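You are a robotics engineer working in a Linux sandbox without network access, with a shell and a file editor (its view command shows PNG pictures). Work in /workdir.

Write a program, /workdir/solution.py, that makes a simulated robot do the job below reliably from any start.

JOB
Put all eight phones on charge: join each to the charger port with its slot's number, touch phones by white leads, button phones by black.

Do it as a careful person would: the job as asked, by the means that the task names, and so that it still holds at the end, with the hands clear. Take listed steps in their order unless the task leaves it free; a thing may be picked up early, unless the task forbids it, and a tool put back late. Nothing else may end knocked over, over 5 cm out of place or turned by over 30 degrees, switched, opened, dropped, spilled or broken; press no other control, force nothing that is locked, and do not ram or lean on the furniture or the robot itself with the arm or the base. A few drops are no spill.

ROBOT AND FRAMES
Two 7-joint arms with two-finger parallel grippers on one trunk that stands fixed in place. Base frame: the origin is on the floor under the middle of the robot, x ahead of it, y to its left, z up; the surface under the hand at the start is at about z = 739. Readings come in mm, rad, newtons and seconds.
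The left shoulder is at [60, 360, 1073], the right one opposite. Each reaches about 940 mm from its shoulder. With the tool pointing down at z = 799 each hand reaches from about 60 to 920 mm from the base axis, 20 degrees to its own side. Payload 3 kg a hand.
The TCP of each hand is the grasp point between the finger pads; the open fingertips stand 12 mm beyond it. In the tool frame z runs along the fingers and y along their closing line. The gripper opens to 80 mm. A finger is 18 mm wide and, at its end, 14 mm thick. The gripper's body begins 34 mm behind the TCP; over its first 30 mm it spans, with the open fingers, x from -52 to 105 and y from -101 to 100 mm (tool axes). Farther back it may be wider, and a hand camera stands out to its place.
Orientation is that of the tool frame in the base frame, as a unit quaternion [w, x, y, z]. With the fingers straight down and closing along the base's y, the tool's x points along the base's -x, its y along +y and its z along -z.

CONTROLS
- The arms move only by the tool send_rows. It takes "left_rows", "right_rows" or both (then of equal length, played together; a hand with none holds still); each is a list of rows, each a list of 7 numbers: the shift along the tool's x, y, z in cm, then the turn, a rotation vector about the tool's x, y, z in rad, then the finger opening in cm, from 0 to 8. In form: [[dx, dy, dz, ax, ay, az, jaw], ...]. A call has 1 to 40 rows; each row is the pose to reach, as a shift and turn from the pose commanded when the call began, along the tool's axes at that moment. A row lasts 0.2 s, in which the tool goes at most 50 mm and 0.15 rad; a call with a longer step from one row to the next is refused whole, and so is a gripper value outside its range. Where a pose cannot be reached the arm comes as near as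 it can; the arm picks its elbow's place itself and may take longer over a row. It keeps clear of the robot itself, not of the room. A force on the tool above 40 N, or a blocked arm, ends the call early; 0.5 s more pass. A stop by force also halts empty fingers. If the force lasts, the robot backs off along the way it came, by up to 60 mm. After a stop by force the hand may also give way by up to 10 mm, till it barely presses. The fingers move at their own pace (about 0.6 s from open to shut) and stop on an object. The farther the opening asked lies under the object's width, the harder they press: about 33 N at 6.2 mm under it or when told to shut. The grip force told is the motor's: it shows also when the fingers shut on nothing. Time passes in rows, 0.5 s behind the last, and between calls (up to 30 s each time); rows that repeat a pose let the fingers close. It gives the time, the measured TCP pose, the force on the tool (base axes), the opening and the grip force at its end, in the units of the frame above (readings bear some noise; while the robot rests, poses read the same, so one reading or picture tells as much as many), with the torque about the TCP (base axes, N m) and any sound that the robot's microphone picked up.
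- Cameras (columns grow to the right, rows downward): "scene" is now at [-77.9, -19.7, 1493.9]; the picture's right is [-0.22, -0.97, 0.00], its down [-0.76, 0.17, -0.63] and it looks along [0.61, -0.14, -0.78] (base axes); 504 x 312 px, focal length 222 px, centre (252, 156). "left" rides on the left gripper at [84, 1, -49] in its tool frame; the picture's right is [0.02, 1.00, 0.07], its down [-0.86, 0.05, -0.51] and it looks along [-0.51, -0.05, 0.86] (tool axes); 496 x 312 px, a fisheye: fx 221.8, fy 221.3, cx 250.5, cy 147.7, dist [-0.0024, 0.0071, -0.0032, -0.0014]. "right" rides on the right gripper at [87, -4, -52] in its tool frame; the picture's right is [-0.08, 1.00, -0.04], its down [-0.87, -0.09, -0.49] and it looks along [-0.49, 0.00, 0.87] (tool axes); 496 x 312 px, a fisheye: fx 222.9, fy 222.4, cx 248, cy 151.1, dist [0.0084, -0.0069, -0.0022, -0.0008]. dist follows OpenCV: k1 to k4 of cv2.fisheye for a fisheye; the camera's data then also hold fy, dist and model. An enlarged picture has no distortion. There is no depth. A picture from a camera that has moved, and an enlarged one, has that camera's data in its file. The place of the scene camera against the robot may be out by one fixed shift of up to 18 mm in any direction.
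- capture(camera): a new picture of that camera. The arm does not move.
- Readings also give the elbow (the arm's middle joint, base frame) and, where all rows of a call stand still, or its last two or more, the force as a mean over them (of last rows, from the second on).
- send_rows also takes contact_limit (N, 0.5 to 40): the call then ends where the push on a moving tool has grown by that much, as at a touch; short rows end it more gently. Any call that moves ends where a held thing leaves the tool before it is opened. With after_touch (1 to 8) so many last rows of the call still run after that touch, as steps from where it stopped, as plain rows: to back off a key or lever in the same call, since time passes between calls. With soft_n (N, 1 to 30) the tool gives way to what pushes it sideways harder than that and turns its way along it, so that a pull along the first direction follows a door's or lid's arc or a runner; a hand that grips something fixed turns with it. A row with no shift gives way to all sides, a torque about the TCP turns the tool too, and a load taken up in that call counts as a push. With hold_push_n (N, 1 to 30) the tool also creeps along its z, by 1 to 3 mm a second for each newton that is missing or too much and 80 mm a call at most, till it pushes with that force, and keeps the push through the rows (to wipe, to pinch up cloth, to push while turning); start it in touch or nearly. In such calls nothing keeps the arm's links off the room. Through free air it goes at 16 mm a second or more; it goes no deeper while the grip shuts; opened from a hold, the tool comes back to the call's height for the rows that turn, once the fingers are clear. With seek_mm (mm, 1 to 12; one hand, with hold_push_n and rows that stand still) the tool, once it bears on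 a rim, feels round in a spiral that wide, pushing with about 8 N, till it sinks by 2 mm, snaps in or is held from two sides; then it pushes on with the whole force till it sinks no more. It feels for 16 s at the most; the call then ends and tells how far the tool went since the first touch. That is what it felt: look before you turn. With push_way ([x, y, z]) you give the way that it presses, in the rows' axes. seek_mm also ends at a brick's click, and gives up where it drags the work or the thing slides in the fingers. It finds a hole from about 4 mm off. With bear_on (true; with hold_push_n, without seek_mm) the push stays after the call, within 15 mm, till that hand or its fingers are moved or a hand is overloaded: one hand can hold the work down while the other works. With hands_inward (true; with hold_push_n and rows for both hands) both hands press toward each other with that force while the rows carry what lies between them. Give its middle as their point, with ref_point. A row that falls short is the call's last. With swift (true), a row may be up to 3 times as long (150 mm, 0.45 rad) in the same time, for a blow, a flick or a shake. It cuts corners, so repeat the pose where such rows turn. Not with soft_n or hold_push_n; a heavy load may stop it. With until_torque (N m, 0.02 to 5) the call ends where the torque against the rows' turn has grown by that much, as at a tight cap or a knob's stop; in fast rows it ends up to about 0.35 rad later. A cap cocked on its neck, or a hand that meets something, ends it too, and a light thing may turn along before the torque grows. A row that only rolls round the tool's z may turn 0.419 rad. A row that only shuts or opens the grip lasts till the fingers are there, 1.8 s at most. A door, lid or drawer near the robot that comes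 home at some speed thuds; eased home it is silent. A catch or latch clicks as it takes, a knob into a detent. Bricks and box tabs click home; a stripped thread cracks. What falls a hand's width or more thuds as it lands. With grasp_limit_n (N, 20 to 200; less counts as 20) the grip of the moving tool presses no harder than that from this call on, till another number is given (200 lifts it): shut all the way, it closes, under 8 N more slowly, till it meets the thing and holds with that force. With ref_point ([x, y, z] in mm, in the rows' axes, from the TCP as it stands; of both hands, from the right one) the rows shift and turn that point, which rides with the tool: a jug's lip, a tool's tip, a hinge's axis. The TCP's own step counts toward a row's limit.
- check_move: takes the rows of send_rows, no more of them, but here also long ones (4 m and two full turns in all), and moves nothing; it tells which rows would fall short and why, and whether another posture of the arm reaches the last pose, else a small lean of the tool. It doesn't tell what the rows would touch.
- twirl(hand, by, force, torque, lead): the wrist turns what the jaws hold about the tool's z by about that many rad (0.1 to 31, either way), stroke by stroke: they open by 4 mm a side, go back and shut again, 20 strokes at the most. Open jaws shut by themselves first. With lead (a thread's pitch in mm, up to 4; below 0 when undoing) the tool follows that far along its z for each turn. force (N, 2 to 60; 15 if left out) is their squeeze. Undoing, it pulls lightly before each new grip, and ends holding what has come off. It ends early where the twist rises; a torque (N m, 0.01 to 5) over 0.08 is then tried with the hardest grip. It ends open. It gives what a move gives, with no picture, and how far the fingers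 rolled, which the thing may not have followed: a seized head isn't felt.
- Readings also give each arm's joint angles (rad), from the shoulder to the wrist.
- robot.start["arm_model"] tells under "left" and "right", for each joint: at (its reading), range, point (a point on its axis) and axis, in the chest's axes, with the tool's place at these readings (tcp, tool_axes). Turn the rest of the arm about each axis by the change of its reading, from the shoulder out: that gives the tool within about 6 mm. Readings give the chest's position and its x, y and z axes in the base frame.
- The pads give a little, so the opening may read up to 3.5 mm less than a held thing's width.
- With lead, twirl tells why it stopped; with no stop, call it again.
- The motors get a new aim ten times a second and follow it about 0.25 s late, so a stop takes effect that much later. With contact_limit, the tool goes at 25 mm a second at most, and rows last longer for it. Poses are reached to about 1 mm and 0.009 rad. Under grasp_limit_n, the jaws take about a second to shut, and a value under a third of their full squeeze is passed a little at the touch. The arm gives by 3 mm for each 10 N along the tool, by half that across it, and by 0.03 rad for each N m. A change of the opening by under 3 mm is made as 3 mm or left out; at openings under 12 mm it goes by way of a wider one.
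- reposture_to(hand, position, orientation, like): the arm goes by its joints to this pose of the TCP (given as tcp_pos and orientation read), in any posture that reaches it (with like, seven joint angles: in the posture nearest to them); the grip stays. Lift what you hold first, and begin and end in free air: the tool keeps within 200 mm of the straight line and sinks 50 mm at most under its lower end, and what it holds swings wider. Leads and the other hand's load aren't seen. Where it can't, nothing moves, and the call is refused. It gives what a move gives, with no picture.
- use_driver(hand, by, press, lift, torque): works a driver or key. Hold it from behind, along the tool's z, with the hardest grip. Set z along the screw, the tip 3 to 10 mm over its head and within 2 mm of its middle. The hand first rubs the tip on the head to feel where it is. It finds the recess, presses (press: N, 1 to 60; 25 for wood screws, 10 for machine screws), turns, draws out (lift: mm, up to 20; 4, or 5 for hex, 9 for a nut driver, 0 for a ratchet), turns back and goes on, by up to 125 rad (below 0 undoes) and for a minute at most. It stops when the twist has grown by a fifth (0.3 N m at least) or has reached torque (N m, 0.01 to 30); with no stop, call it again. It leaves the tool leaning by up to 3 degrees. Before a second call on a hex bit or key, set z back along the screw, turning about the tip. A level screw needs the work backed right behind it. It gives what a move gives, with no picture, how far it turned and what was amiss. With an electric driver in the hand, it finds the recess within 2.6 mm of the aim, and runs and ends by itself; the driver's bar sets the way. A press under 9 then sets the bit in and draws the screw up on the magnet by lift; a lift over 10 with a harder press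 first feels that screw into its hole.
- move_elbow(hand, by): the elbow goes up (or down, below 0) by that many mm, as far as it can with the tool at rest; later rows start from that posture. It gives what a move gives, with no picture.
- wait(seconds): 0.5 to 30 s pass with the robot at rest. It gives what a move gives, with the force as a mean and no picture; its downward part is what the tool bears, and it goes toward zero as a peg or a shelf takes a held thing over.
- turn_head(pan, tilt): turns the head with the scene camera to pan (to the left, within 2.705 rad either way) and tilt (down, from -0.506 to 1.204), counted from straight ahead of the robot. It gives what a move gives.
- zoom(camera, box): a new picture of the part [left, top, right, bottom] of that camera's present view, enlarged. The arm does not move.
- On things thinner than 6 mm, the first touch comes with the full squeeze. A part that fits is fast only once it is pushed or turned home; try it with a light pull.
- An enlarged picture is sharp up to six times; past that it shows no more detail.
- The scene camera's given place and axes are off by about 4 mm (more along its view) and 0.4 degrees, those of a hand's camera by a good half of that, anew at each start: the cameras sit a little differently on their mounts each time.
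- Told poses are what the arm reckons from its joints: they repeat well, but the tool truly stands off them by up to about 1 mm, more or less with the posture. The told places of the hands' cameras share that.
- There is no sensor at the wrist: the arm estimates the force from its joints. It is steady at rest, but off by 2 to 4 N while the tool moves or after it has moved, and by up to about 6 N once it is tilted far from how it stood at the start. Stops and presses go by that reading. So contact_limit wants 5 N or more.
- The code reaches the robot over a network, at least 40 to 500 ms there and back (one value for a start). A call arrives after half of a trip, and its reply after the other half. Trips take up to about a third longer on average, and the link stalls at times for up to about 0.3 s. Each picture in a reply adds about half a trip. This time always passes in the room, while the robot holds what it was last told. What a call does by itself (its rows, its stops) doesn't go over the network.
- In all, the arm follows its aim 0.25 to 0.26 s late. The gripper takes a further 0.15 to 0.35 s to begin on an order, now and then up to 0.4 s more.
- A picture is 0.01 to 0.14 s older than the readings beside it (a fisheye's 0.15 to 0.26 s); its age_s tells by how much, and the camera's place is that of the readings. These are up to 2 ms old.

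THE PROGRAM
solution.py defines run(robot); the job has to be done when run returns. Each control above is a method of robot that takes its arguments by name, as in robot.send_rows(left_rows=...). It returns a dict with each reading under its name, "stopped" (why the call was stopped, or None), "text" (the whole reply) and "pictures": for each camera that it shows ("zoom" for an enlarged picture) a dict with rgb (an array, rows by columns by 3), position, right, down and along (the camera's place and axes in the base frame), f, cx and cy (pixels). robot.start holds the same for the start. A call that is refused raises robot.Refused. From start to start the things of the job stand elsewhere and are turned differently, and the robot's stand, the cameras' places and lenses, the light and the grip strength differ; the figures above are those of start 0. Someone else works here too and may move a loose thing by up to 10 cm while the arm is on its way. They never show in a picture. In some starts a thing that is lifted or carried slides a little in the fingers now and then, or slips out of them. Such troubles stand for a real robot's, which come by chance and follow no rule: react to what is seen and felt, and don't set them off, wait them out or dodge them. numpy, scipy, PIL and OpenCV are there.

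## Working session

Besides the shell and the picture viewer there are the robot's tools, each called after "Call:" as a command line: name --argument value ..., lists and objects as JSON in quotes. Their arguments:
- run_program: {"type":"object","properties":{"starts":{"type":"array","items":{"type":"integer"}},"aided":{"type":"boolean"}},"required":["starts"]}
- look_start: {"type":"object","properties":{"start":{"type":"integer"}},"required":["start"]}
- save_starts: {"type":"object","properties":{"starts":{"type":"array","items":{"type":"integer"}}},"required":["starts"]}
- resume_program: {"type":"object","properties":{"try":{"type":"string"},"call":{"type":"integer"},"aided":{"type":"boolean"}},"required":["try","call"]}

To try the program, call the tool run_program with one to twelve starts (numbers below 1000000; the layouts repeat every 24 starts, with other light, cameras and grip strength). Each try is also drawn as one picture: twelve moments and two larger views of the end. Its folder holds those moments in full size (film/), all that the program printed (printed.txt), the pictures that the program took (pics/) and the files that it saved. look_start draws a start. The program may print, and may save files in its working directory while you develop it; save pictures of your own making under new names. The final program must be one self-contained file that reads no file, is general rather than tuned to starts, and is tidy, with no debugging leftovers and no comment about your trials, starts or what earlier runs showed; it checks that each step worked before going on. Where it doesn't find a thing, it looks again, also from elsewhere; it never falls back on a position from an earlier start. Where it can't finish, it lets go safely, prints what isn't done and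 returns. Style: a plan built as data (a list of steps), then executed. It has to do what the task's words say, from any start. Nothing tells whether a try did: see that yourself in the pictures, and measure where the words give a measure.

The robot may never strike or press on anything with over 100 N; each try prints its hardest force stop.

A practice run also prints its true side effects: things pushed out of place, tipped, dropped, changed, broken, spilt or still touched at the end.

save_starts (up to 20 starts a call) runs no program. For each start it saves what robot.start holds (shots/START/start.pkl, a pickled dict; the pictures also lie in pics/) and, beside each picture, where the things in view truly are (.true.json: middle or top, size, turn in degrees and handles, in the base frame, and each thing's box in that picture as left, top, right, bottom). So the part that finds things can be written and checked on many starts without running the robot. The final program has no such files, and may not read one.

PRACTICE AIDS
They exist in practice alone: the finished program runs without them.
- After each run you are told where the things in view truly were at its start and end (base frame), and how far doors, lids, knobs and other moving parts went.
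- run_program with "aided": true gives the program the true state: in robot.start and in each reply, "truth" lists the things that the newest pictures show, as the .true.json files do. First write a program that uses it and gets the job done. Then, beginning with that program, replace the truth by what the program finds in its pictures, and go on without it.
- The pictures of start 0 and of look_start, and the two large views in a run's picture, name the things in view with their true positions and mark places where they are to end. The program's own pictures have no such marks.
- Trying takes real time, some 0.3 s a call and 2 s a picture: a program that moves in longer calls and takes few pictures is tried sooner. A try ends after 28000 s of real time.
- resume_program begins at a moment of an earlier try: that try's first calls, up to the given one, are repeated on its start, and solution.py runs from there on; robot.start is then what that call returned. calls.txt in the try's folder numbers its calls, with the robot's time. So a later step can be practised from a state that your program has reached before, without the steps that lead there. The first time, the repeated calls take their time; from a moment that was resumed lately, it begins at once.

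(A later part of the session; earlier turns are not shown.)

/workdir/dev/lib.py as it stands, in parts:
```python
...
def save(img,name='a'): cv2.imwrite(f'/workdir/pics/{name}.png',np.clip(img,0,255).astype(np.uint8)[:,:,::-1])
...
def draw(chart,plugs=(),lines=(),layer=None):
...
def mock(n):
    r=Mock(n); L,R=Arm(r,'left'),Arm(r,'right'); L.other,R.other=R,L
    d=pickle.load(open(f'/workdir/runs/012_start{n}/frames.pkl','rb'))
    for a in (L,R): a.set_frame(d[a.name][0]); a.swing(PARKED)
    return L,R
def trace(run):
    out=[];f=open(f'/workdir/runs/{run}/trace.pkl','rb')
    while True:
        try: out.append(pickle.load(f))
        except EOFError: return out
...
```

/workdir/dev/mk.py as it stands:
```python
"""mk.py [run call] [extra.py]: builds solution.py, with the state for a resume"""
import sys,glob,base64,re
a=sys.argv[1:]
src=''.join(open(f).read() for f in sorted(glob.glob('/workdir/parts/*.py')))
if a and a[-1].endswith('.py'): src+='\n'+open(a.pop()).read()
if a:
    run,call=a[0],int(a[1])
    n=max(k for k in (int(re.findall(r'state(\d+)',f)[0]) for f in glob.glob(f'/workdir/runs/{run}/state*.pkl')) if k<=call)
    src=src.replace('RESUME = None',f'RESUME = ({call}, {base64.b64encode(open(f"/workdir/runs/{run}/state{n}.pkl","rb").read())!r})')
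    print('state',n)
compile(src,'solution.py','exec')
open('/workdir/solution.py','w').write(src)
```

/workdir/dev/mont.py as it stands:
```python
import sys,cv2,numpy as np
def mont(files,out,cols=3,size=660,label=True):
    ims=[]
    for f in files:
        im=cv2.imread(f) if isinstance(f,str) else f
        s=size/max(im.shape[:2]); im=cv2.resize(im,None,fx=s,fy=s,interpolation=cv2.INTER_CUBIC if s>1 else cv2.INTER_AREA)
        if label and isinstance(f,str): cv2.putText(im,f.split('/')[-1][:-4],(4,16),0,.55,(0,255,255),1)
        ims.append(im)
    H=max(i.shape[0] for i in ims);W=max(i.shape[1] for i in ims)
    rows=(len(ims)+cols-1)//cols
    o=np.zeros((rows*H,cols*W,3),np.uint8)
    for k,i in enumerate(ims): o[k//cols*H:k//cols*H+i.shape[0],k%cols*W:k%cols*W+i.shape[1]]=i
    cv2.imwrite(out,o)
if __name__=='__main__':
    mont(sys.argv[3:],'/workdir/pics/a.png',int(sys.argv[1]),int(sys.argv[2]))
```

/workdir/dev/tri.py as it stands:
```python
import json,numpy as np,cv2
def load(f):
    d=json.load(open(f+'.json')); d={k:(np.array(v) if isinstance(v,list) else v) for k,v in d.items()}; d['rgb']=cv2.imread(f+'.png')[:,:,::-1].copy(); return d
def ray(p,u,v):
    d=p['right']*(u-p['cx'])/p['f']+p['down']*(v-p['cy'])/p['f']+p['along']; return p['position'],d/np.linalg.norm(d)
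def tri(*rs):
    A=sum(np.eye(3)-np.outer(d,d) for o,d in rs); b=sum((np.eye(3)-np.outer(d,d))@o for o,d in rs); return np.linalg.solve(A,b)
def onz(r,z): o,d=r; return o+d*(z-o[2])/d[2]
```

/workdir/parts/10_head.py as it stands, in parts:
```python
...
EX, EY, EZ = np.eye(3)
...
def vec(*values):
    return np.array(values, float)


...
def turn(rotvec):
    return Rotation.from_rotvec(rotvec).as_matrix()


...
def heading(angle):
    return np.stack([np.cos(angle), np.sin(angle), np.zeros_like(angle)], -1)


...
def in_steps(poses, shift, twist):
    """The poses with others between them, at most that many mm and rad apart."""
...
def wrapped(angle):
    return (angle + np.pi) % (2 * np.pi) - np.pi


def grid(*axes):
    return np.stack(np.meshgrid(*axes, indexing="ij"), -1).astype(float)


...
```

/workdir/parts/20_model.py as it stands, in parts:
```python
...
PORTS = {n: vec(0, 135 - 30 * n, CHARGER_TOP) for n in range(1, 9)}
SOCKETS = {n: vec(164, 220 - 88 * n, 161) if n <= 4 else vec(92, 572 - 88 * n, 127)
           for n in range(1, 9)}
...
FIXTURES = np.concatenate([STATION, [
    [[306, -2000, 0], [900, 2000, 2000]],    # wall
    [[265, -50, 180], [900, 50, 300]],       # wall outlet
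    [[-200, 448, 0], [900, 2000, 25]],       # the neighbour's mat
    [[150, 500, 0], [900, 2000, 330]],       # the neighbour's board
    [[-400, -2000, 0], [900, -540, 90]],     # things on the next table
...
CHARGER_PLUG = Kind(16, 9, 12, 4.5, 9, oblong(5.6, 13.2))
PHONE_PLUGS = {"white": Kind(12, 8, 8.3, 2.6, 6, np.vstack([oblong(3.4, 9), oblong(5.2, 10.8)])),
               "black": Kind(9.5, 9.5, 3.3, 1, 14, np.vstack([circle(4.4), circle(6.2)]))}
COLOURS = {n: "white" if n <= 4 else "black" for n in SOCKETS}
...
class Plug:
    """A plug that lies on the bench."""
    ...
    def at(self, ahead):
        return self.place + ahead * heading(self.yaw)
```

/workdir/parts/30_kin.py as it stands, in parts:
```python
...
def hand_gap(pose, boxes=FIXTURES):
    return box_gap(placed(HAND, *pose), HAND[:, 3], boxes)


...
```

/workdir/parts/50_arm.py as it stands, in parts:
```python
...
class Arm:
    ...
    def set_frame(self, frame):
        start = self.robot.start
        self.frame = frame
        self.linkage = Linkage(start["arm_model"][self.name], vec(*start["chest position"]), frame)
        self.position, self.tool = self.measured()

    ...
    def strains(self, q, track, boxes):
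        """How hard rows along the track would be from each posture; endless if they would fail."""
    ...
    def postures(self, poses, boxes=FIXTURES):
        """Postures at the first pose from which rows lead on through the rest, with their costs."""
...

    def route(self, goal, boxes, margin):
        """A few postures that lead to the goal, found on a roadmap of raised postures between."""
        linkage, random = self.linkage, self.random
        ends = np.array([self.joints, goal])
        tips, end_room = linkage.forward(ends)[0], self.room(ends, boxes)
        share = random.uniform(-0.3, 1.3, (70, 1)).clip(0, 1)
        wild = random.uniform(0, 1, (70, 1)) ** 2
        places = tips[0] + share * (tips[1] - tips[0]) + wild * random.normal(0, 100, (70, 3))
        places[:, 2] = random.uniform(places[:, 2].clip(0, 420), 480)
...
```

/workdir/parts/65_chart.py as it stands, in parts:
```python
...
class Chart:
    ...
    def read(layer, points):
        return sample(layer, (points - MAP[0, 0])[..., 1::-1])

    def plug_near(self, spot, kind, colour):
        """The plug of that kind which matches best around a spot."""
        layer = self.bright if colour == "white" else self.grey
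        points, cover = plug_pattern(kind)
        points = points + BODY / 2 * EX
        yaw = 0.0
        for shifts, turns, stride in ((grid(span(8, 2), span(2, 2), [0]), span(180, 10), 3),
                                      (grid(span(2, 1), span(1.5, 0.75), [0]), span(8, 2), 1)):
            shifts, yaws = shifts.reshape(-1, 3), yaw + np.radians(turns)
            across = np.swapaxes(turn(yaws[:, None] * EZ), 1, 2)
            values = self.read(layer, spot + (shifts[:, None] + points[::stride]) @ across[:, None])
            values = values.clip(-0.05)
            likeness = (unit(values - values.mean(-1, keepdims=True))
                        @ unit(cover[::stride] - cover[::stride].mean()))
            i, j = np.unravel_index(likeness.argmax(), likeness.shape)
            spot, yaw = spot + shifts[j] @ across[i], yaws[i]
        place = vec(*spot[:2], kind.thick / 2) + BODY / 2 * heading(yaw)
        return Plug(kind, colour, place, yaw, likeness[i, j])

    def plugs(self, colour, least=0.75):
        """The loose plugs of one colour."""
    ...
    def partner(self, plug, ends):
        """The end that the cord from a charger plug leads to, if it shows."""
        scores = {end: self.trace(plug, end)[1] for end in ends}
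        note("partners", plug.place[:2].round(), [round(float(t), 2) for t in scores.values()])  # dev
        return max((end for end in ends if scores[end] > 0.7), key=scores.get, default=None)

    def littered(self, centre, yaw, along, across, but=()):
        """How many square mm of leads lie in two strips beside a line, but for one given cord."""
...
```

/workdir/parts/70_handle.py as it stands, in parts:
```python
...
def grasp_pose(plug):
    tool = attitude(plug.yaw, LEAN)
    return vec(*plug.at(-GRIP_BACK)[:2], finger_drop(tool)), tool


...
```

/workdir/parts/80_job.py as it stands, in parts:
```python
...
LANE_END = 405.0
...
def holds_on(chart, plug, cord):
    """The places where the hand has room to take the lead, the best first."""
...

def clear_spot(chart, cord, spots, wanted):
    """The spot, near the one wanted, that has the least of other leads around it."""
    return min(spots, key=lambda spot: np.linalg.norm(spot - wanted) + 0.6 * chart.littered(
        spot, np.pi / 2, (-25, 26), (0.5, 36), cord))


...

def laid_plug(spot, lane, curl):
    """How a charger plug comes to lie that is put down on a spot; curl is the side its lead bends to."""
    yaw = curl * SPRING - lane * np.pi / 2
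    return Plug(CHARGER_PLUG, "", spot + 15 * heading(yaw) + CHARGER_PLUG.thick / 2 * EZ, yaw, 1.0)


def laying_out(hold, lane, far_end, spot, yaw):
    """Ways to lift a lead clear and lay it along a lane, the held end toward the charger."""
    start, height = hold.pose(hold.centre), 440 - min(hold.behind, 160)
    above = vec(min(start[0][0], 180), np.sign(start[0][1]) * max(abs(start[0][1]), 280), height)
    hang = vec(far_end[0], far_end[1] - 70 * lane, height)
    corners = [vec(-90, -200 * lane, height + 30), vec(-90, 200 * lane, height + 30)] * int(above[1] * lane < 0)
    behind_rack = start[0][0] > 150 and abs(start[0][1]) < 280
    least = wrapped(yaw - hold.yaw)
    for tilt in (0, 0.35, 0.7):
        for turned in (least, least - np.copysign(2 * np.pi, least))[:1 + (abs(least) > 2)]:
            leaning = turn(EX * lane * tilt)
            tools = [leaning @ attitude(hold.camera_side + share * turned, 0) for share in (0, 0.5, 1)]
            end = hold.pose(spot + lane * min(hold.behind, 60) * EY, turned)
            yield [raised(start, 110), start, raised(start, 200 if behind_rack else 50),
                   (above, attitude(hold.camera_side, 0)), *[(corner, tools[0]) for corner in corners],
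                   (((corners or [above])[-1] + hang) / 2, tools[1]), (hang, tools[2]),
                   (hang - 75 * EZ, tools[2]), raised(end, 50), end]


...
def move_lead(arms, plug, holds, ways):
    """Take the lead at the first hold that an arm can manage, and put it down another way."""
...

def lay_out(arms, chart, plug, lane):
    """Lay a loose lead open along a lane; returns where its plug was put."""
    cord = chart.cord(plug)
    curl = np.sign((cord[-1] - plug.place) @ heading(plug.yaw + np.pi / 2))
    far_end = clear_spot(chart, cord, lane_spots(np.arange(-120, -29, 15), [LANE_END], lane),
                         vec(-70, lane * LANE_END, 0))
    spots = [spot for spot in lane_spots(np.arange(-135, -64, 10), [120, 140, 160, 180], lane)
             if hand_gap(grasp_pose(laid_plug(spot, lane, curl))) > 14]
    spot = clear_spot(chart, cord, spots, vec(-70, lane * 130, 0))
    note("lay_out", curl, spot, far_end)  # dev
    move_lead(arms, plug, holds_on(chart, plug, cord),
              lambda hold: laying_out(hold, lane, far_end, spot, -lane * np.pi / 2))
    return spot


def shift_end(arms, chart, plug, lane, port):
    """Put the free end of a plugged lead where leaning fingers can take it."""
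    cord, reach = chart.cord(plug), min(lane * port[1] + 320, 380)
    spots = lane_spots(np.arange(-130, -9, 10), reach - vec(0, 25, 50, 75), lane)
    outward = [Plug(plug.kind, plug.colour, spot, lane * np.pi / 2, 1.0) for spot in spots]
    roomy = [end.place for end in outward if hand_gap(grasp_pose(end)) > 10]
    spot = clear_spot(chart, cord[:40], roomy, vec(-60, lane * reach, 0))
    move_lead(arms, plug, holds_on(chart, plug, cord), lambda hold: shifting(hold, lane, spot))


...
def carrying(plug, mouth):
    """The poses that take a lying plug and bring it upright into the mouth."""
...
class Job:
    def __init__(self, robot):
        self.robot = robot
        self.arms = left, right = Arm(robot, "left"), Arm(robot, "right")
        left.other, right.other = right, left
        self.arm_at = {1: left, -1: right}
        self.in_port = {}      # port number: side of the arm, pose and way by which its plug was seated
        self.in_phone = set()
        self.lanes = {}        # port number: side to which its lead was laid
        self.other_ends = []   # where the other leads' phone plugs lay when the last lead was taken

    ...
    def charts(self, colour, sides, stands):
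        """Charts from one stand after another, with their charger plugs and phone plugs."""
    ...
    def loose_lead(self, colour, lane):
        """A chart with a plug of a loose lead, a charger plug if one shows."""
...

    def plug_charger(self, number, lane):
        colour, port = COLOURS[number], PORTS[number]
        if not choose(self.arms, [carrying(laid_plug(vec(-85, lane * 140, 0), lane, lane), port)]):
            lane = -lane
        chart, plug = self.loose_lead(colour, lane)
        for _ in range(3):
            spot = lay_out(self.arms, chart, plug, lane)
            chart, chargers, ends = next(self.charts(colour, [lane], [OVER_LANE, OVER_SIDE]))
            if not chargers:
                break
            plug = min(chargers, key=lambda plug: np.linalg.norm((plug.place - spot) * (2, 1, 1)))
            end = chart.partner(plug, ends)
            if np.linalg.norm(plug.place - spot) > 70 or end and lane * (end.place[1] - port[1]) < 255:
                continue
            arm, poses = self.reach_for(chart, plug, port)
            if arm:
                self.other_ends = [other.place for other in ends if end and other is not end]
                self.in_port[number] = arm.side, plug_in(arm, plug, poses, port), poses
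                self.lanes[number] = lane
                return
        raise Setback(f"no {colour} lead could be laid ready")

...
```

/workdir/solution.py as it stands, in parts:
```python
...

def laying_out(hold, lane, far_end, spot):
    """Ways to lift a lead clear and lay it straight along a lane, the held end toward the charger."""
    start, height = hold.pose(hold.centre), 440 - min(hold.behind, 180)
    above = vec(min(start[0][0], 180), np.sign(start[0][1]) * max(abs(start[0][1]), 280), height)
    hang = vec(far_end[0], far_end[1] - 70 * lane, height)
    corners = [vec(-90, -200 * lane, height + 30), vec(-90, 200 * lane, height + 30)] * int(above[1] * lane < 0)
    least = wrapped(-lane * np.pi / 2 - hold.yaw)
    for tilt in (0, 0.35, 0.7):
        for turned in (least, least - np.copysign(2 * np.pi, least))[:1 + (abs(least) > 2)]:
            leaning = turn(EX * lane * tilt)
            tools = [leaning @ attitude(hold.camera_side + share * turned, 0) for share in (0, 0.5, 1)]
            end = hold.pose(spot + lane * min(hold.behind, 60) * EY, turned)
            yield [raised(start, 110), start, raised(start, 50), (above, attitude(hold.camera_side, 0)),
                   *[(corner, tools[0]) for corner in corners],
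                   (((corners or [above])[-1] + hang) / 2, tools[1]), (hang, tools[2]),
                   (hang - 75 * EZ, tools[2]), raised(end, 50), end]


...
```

```bash
cd /workdir && python - <<'EOF'
p='/workdir/parts/50_arm.py'; s=open(p).read()
s=s.replace('''    def route(self''','''    def effort(self, poses):
        """The least strain with which the arm can follow the poses."""
        starts = np.reshape([q for _, q in self.postures(poses)], (-1, 7))
        return self.strains(starts, in_steps(poses, 40, 0.25), FIXTURES).min(initial=9.0)

    def route(self''')
open(p,'w').write(s)
EOF
cat > /tmp/t.py <<'EOF'
exec(open('/workdir/dev/lib.py').read())
note=lambda *a:None
L,R=mock(3)
def spots(lane,curl,port):
    out=[]
    for y in (-90,-30,30,90,130,180):
        if y<min(lane*port[1]+5,130): continue
        ok=[vec(x,lane*y,0) for x in range(-70,-121,-10) if hand_gap(grasp_pose(laid_plug(vec(x,lane*y,0),lane,curl)))>14]
        out+=ok[:1]
    return out
import multiprocessing as mp
def job(st):
    x,y,w=st
    for a in (L,R): a.set_frame((vec(x,y,742),turn(EZ*w)))
    row=f'{x} {y}: '
    for n,lane,curl in ((8,-1,-1),(8,1,1),(6,1,-1),(4,-1,-1),(4,1,-1),(1,1,1),(1,1,-1)):
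        row+=f' | p{n}{"RL"[lane>0]}{"" if lane==curl else "x"}'
        for sp in spots(lane,curl,PORTS[n]):
            ps=carrying(laid_plug(sp,lane,curl),PORTS[n]); e=[L.effort(ps),R.effort(ps)]
            row+=f' {"lr"[int(np.argmin(e))]}{min(e)*10:.0f}' if min(e)<9 else ' -'
    for n,p in ((8,vec(-110,195,4)),(7,vec(-100,230,4)),(4,vec(-60,330,4))):
        ps=carrying(Plug(PHONE_PLUGS[COLOURS[n]],'',p,1.75,1),SOCKETS[n]); row+=f' | s{n}L {L.effort(ps):.1f}/{R.effort(ps):.1f}'
    return row
print(spots(1,1,PORTS[8]))
for r in mp.Pool(2).map(job,((410,-210,0),(451,-284,.06),(410,-280,0),(427,-154,-.1),(444,-111,-.1),(462,3,.12),(531,-160,-.08),(532,-70,.11),(530,-280,0),(410,0,0))): print(r)
EOF
OMP_NUM_THREADS=1 python /tmp/t.py
```

```text
[array([-110.,  -90.,    0.]), array([-110.,  -30.,    0.]), array([-110.,   30.,    0.]), array([-80.,  90.,   0.]), array([-70., 130.,   0.]), array([-70., 180.,   0.])]
410 -210:  | p8R - - | p8L l5 l6 l10 - - - | p6Lx l1 | p4R - - - - | p4Lx l1 | p1L r3 r3 | p1Lx l1 | s8L 0.0/0.5 | s7L 0.0/0.3 | s4L 9.0/0.2
451 -284:  | p8R r8 r8 | p8L - - - r9 r9 r9 | p6Lx l1 | p4R - - r8 r8 | p4Lx l1 | p1L r4 r4 | p1Lx l0 | s8L 9.0/0.5 | s7L 0.0/0.3 | s4L 9.0/0.1
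410 -280:  | p8R - - | p8L - l7 l6 l7 l9 - | p6Lx l1 | p4R - - - - | p4Lx l1 | p1L r6 r6 | p1Lx l1 | s8L 9.0/0.9 | s7L 0.0/0.5 | s4L 9.0/0.2
427 -154:  | p8R - - | p8L l6 l8 - r9 l8 l6 | p6Lx l1 | p4R - - - - | p4Lx l1 | p1L r1 r1 | p1Lx l1 | s8L 0.0/0.3 | s7L 0.0/0.2 | s4L 0.0/0.1
444 -111:  | p8R l1 - | p8L r6 r6 r6 r6 l5 l4 | p6Lx l1 | p4R - l1 l1 - | p4Lx l1 | p1L r1 r1 | p1Lx r1 | s8L 0.0/0.2 | s7L 0.0/0.1 | s4L 0.0/0.1
462 3:  | p8R l0 l0 | p8L r2 r2 r2 r2 r2 r2 | p6Lx l2 | p4R l1 l1 l1 l1 | p4Lx l2 | p1L r1 r1 | p1Lx l2 | s8L 0.0/0.1 | s7L 0.1/0.0 | s4L 0.1/0.0
531 -160:  | p8R r8 r6 | p8L l3 r3 r3 r3 l2 l2 | p6Lx l0 | p4R l0 l3 r6 r6 | p4Lx l0 | p1L r1 r1 | p1Lx l1 | s8L 0.1/0.1 | s7L 0.0/0.0 | s4L 9.0/0.0
532 -70:  | p8R r2 r2 | p8L r2 r2 r2 r2 r2 r2 | p6Lx l0 | p4R l1 l1 r2 r2 | p4Lx l0 | p1L r1 r1 | p1Lx l1 | s8L 0.0/0.0 | s7L 0.0/0.0 | s4L 0.0/0.1
530 -280:  | p8R r3 r3 | p8L r7 r5 r4 r3 r3 r3 | p6Lx l1 | p4R r7 r4 r3 r3 | p4Lx l1 | p1L r2 r2 | p1Lx l0 | s8L 9.0/0.1 | s7L 9.0/0.1 | s4L 9.0/0.0
410 0:  | p8R l1 l1 | p8L r3 r3 r3 r3 r3 - | p6Lx r2 | p4R l1 l1 l1 l3 | p4Lx r2 | p1L r1 - | p1Lx r1 | s8L 0.1/0.1 | s7L 0.1/0.1 | s4L 0.2/0.1
```

```bash
cd /workdir && python - <<'EOF'
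p='/workdir/parts/80_job.py'; s=open(p).read()
i=s.index('def lay_out('); j=s.index('def shift_end(')
s=s[:i]+'''def ready_spots(arms, port, lane, curl):
    """Spots in a lane from which an arm can take a charger plug to the port, with their costs."""
    costs = []
    for y in (-90, -30, 30, 90, 125, 155, 180):
        row = [spot for spot in lane_spots(np.arange(-70, -131, -10), [y], lane)
               if hand_gap(grasp_pose(laid_plug(spot, lane, curl))) > 14]
        if row and y > lane * port[1]:
            for spot in row[:1 if y < 100 else 5:2]:
                effort = min(arm.effort(carrying(laid_plug(spot, lane, curl), port)) for arm in arms)
                costs.append((effort + np.linalg.norm((spot - vec(-70, 130 * lane, 0)) / (250, 1500, 1)), spot))
                if effort > 1:
                    break
    note("ready_spots", lane, curl, [(round(float(c), 1), *s[:2].astype(int).tolist()) for c, s in costs])  # dev
    return costs


def lay_out(arms, chart, plug, cord, lane, spot):
    """Lay a loose lead open along a lane, with the given plug on the spot."""
    reach = min(lane * spot[1] + 285, LANE_END)
    far_end = clear_spot(chart, cord, end_spots(lane, [reach]), vec(-70, lane * reach, 0))
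    note("lay_out", spot, far_end)  # dev
    move_lead(arms, plug, holds_on(chart, plug, cord), lambda hold: laying_out(hold, lane, far_end, spot))


'''+s[j:]
s=s.replace('''    spots = lane_spots(np.arange(-130, -9, 10), reach - vec(0, 25, 50, 75), lane)
    outward = [Plug(plug.kind, plug.colour, spot, lane * np.pi / 2, 1.0) for spot in spots]
    roomy = [end.place for end in outward if hand_gap(grasp_pose(end)) > 10]
    spot = clear_spot(chart, cord[:40], roomy, vec(-60, lane * reach, 0))
''','''    spot = clear_spot(chart, cord[:40], end_spots(lane, reach - vec(0, 25, 50, 75)), vec(-60, lane * reach, 0))
''')
i=s.index('def clear_spot('); j=s.index('def laid_plug(')
s=s[:i]+'''def crowding(chart, cord, spot):
    """How much of other leads lies around a spot."""
    return chart.littered(spot, np.pi / 2, (-25, 26), (0.5, 36), cord)


def clear_spot(chart, cord, spots, wanted):
    return min(spots, key=lambda spot: np.linalg.norm(spot - wanted) + 0.6 * crowding(chart, cord, spot))


def lane_spots(xs, ys, lane):
    return grid(xs, lane * np.array(ys), [0]).reshape(-1, 3)


def end_spots(lane, ys):
    """Spots where leaning fingers have room for a phone plug that points outward."""
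    ends = [Plug(CHARGER_PLUG, "", spot, lane * np.pi / 2, 1.0)
            for spot in lane_spots(np.arange(-120, -19, 10), ys, lane)]
    return [end.place for end in ends if end.place[0] < -115 or hand_gap(grasp_pose(end)) > 15]


'''+s[j:]
s=s.replace('def laying_out(hold, lane, far_end, spot, yaw):','def laying_out(hold, lane, far_end, spot):').replace('least = wrapped(yaw - hold.yaw)','least = wrapped(-lane * np.pi / 2 - hold.yaw)')
i=s.index('    def plug_charger('); j=s.index('            chart, chargers, ends = next(')
s=s[:i]+'''    def spots(self, number, lane, curl):
        if (number, lane, curl) not in self.known_spots:
            self.known_spots[number, lane, curl] = ready_spots(self.arms, PORTS[number], lane, curl)
        return self.known_spots[number, lane, curl]

    def plug_charger(self, number, usual_lane):
        colour, port = COLOURS[number], PORTS[number]
        detours = {usual_lane: 0, -usual_lane: 0.35}
        side = min(detours, key=lambda lane: detours[lane] + min(c for c, _ in self.spots(number, lane, lane)))
        chart, plug = self.loose_lead(colour, side)
        for _ in range(3):
            cord = chart.cord(plug)
            curl = 1 if (cord[-1] - plug.place) @ heading(plug.yaw + np.pi / 2) > 0 else -1
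            offers = [(cost + 0.7 * (lane != side) + crowding(chart, cord, spot) / 300
                       + 0.2 * self.tried_spots.count((number, *spot)), lane, spot)
                      for lane in detours for cost, spot in self.spots(number, lane, curl)]
            _, lane, spot = min(offers, key=lambda offer: offer[0])
            self.tried_spots.append((number, *spot))
            lay_out(self.arms, chart, plug, cord, lane, spot)
'''+s[j:]
s=s.replace('''        self.other_ends = []   #''','''        self.known_spots, self.tried_spots = {}, []
        self.other_ends = []   #''')
open(p,'w').write(s)
EOF
cat > /tmp/t.py <<'EOF'
exec(open('/workdir/dev/lib.py').read())
L,R=mock(5)
ch=charts(5)['left']; pl=ch.plugs('black'); print([(p.kind.width,p.place) for p in pl])
plug=[p for p in pl if p.kind is CHARGER_PLUG][0]; cord=ch.cord(plug)
print((cord[-1] - plug.place) @ heading(plug.yaw + np.pi / 2), ch.partner(plug,[p for p in pl if p.kind is not CHARGER_PLUG]).place)
t=time.time(); ready_spots([L,R],PORTS[8],1,1); print(time.time()-t)
print(end_spots(1,[195]),end_spots(1,[255]))
EOF
python /tmp/t.py; python dev/mk.py
```

```text
[(16, array([-26.81, 264.83,   4.5 ])), (16, array([-118.67,  147.98,    4.5 ])), (9.5, array([-75.75, 148.  ,   4.75])), (9.5, array([  1.07, 307.53,   4.75]))]
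[0 0s] partners [-27. 265.] [0.0, 0.55]
Traceback (most recent call last):
  File "/tmp/t.py", line 5, in <module>
    print((cord[-1] - plug.place) @ heading(plug.yaw + np.pi / 2), ch.partner(plug,[p for p in pl if p.kind is not CHARGER_PLUG]).place)
                                                                   ^^^^^^^^^^^^^^^^^^^^^^^^^^^^^^^^^^^^^^^^^^^^^^^^^^^^^^^^^^^^^^^^^^^^
AttributeError: 'NoneType' object has no attribute 'place'
```

```bash
cd /workdir && cat > /tmp/t.py <<'EOF'
exec(open('/workdir/dev/lib.py').read())
L,R=mock(5)
ch=charts(5)['left']; pl=ch.plugs('black')
save(draw(ch,pl,[ch.cord(pl[0]),ch.trace(pl[1])[0]])[:,:560])
t=time.time(); ready_spots([L,R],PORTS[8],1,1); print(time.time()-t)
print(len(end_spots(1,[195])),len(end_spots(1,[255])))
EOF
python /tmp/t.py
```

```text
[0 0s] ready_spots 1 1 [(0.8, -110, -90), (1.0, -110, -30), (1.1, -110, 30), (0.9, -80, 90), (0.9, -80, 125), (1.0, -100, 125), (1.1, -120, 125), (0.7, -70, 155), (1.0, -90, 155), (1.0, -110, 155), (0.7, -70, 180), (0.9, -90, 180), (1.1, -110, 180)]
9.318944454193115
1 6
```

View /workdir/pics/a.png

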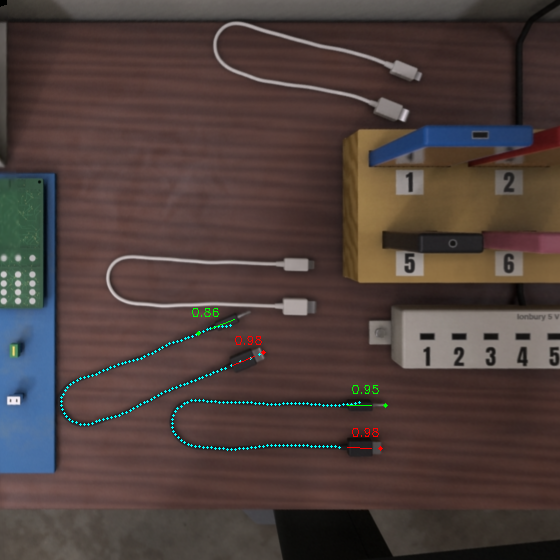

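```bash
cd /workdir && sed -i 's/grid(span(8, 2), span(2, 2), \[0\]), span(180, 10), 3/grid(span(21, 3), span(2, 2), [0]), span(180, 10), 3/' parts/65_chart.py && cat > /tmp/t.py <<'EOF'
exec(open('/workdir/dev/lib.py').read())
import multiprocessing as mp
cv2.setNumThreads(1)
def job(s):
    out=f'{s}:'
    for n,ch in charts(s).items():
        for col in ('black','white'):
            pl=ch.plugs(col); cs=[p for p in pl if p.kind is CHARGER_PLUG]; es=[p for p in pl if p.kind is not CHARGER_PLUG]
            out+=f' | {n[0]}{col[0]} C'+','.join(f'{p.likeness*100:.0f}' for p in cs)+' P'+','.join(f'{p.likeness*100:.0f}({min([np.linalg.norm(p.at(-12)-c.at(-12)) for c in cs],default=0):.0f})' for p in es)
    return out
for r in mp.Pool(2).map(job,range(1,13)): print(r)
EOF
OMP_NUM_THREADS=1 python /tmp/t.py; python dev/mk.py
```

```text
1: | rb C97,91 P97(40),96(43) | rw C97,97 P99(43),99(42) | lb C98,98,79 P97(42),97(42) | lw C96,96 P95(42),94(57)
2: | rb C97,97 P98(42),96(42),76(52) | rw C97,97 P98(42),97(41) | lb C98,98 P98(41),96(42) | lw C93,91 P95(42),94(42)
3: | rb C97,96 P97(42),95(42) | rw C97,96 P98(42),98(38) | lb C98,97 P96(42),95(42) | lw C95,90,81 P93(43),77(210)
4: | rb C96,96 P95(43),85(43) | rw C97 P97(246),95(42),92(210) | lb C98,98 P96(43),96(43) | lw C92,90 P95(42),94(42)
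5: | rb C97,97 P96(43),88(42) | rw C98,97 P98(42),97(42) | lb C98,98 P95(43),86(42) | lw C95 P96(260),94(42),91(220)
6: | rb C96,95 P95(42),93(42) | rw C98,98 P99(42),97(42) | lb C98,90 P96(43),95(42) | lw C93 P97(249),94(41)
7: | rb C96,90 P97(43),84(42) | rw C96,96 P98(42),91(42) | lb C98,97 P96(43),88(42) | lw C92,91 P95(42),94(43)
8: | rb C97,95 P96(42),82(42) | rw C98,96 P96(42),95(42) | lb C98,97 P95(43),95(42) | lw C95,91 P95(42),91(42)
9: | rb C97,97 P97(39),95(42),79(323) | rw C97,97 P98(43),97(42) | lb C98,98 P97(43),96(42),79(284),76(142) | lw C97,95 P96(41),95(42)
10: | rb C93,92 P95(43),95(43) | rw C96,96 P98(42),98(21) | lb C97,97 P94(47),83(42) | lw C97,91 P94(42),94(41)
11: | rb C97,97 P96(42),86(42) | rw C97,97 P98(42),96(42) | lb C98,98 P98(42),97(40),80(245) | lw C91,91 P94(43),93(42)
12: | rb C96,96,80 P95(46),95(46) | rw C96 P96(239),91(42),84(207) | lb C97,86 P96(42),95(43) | lw C92,92 P95(42),94(43)
```

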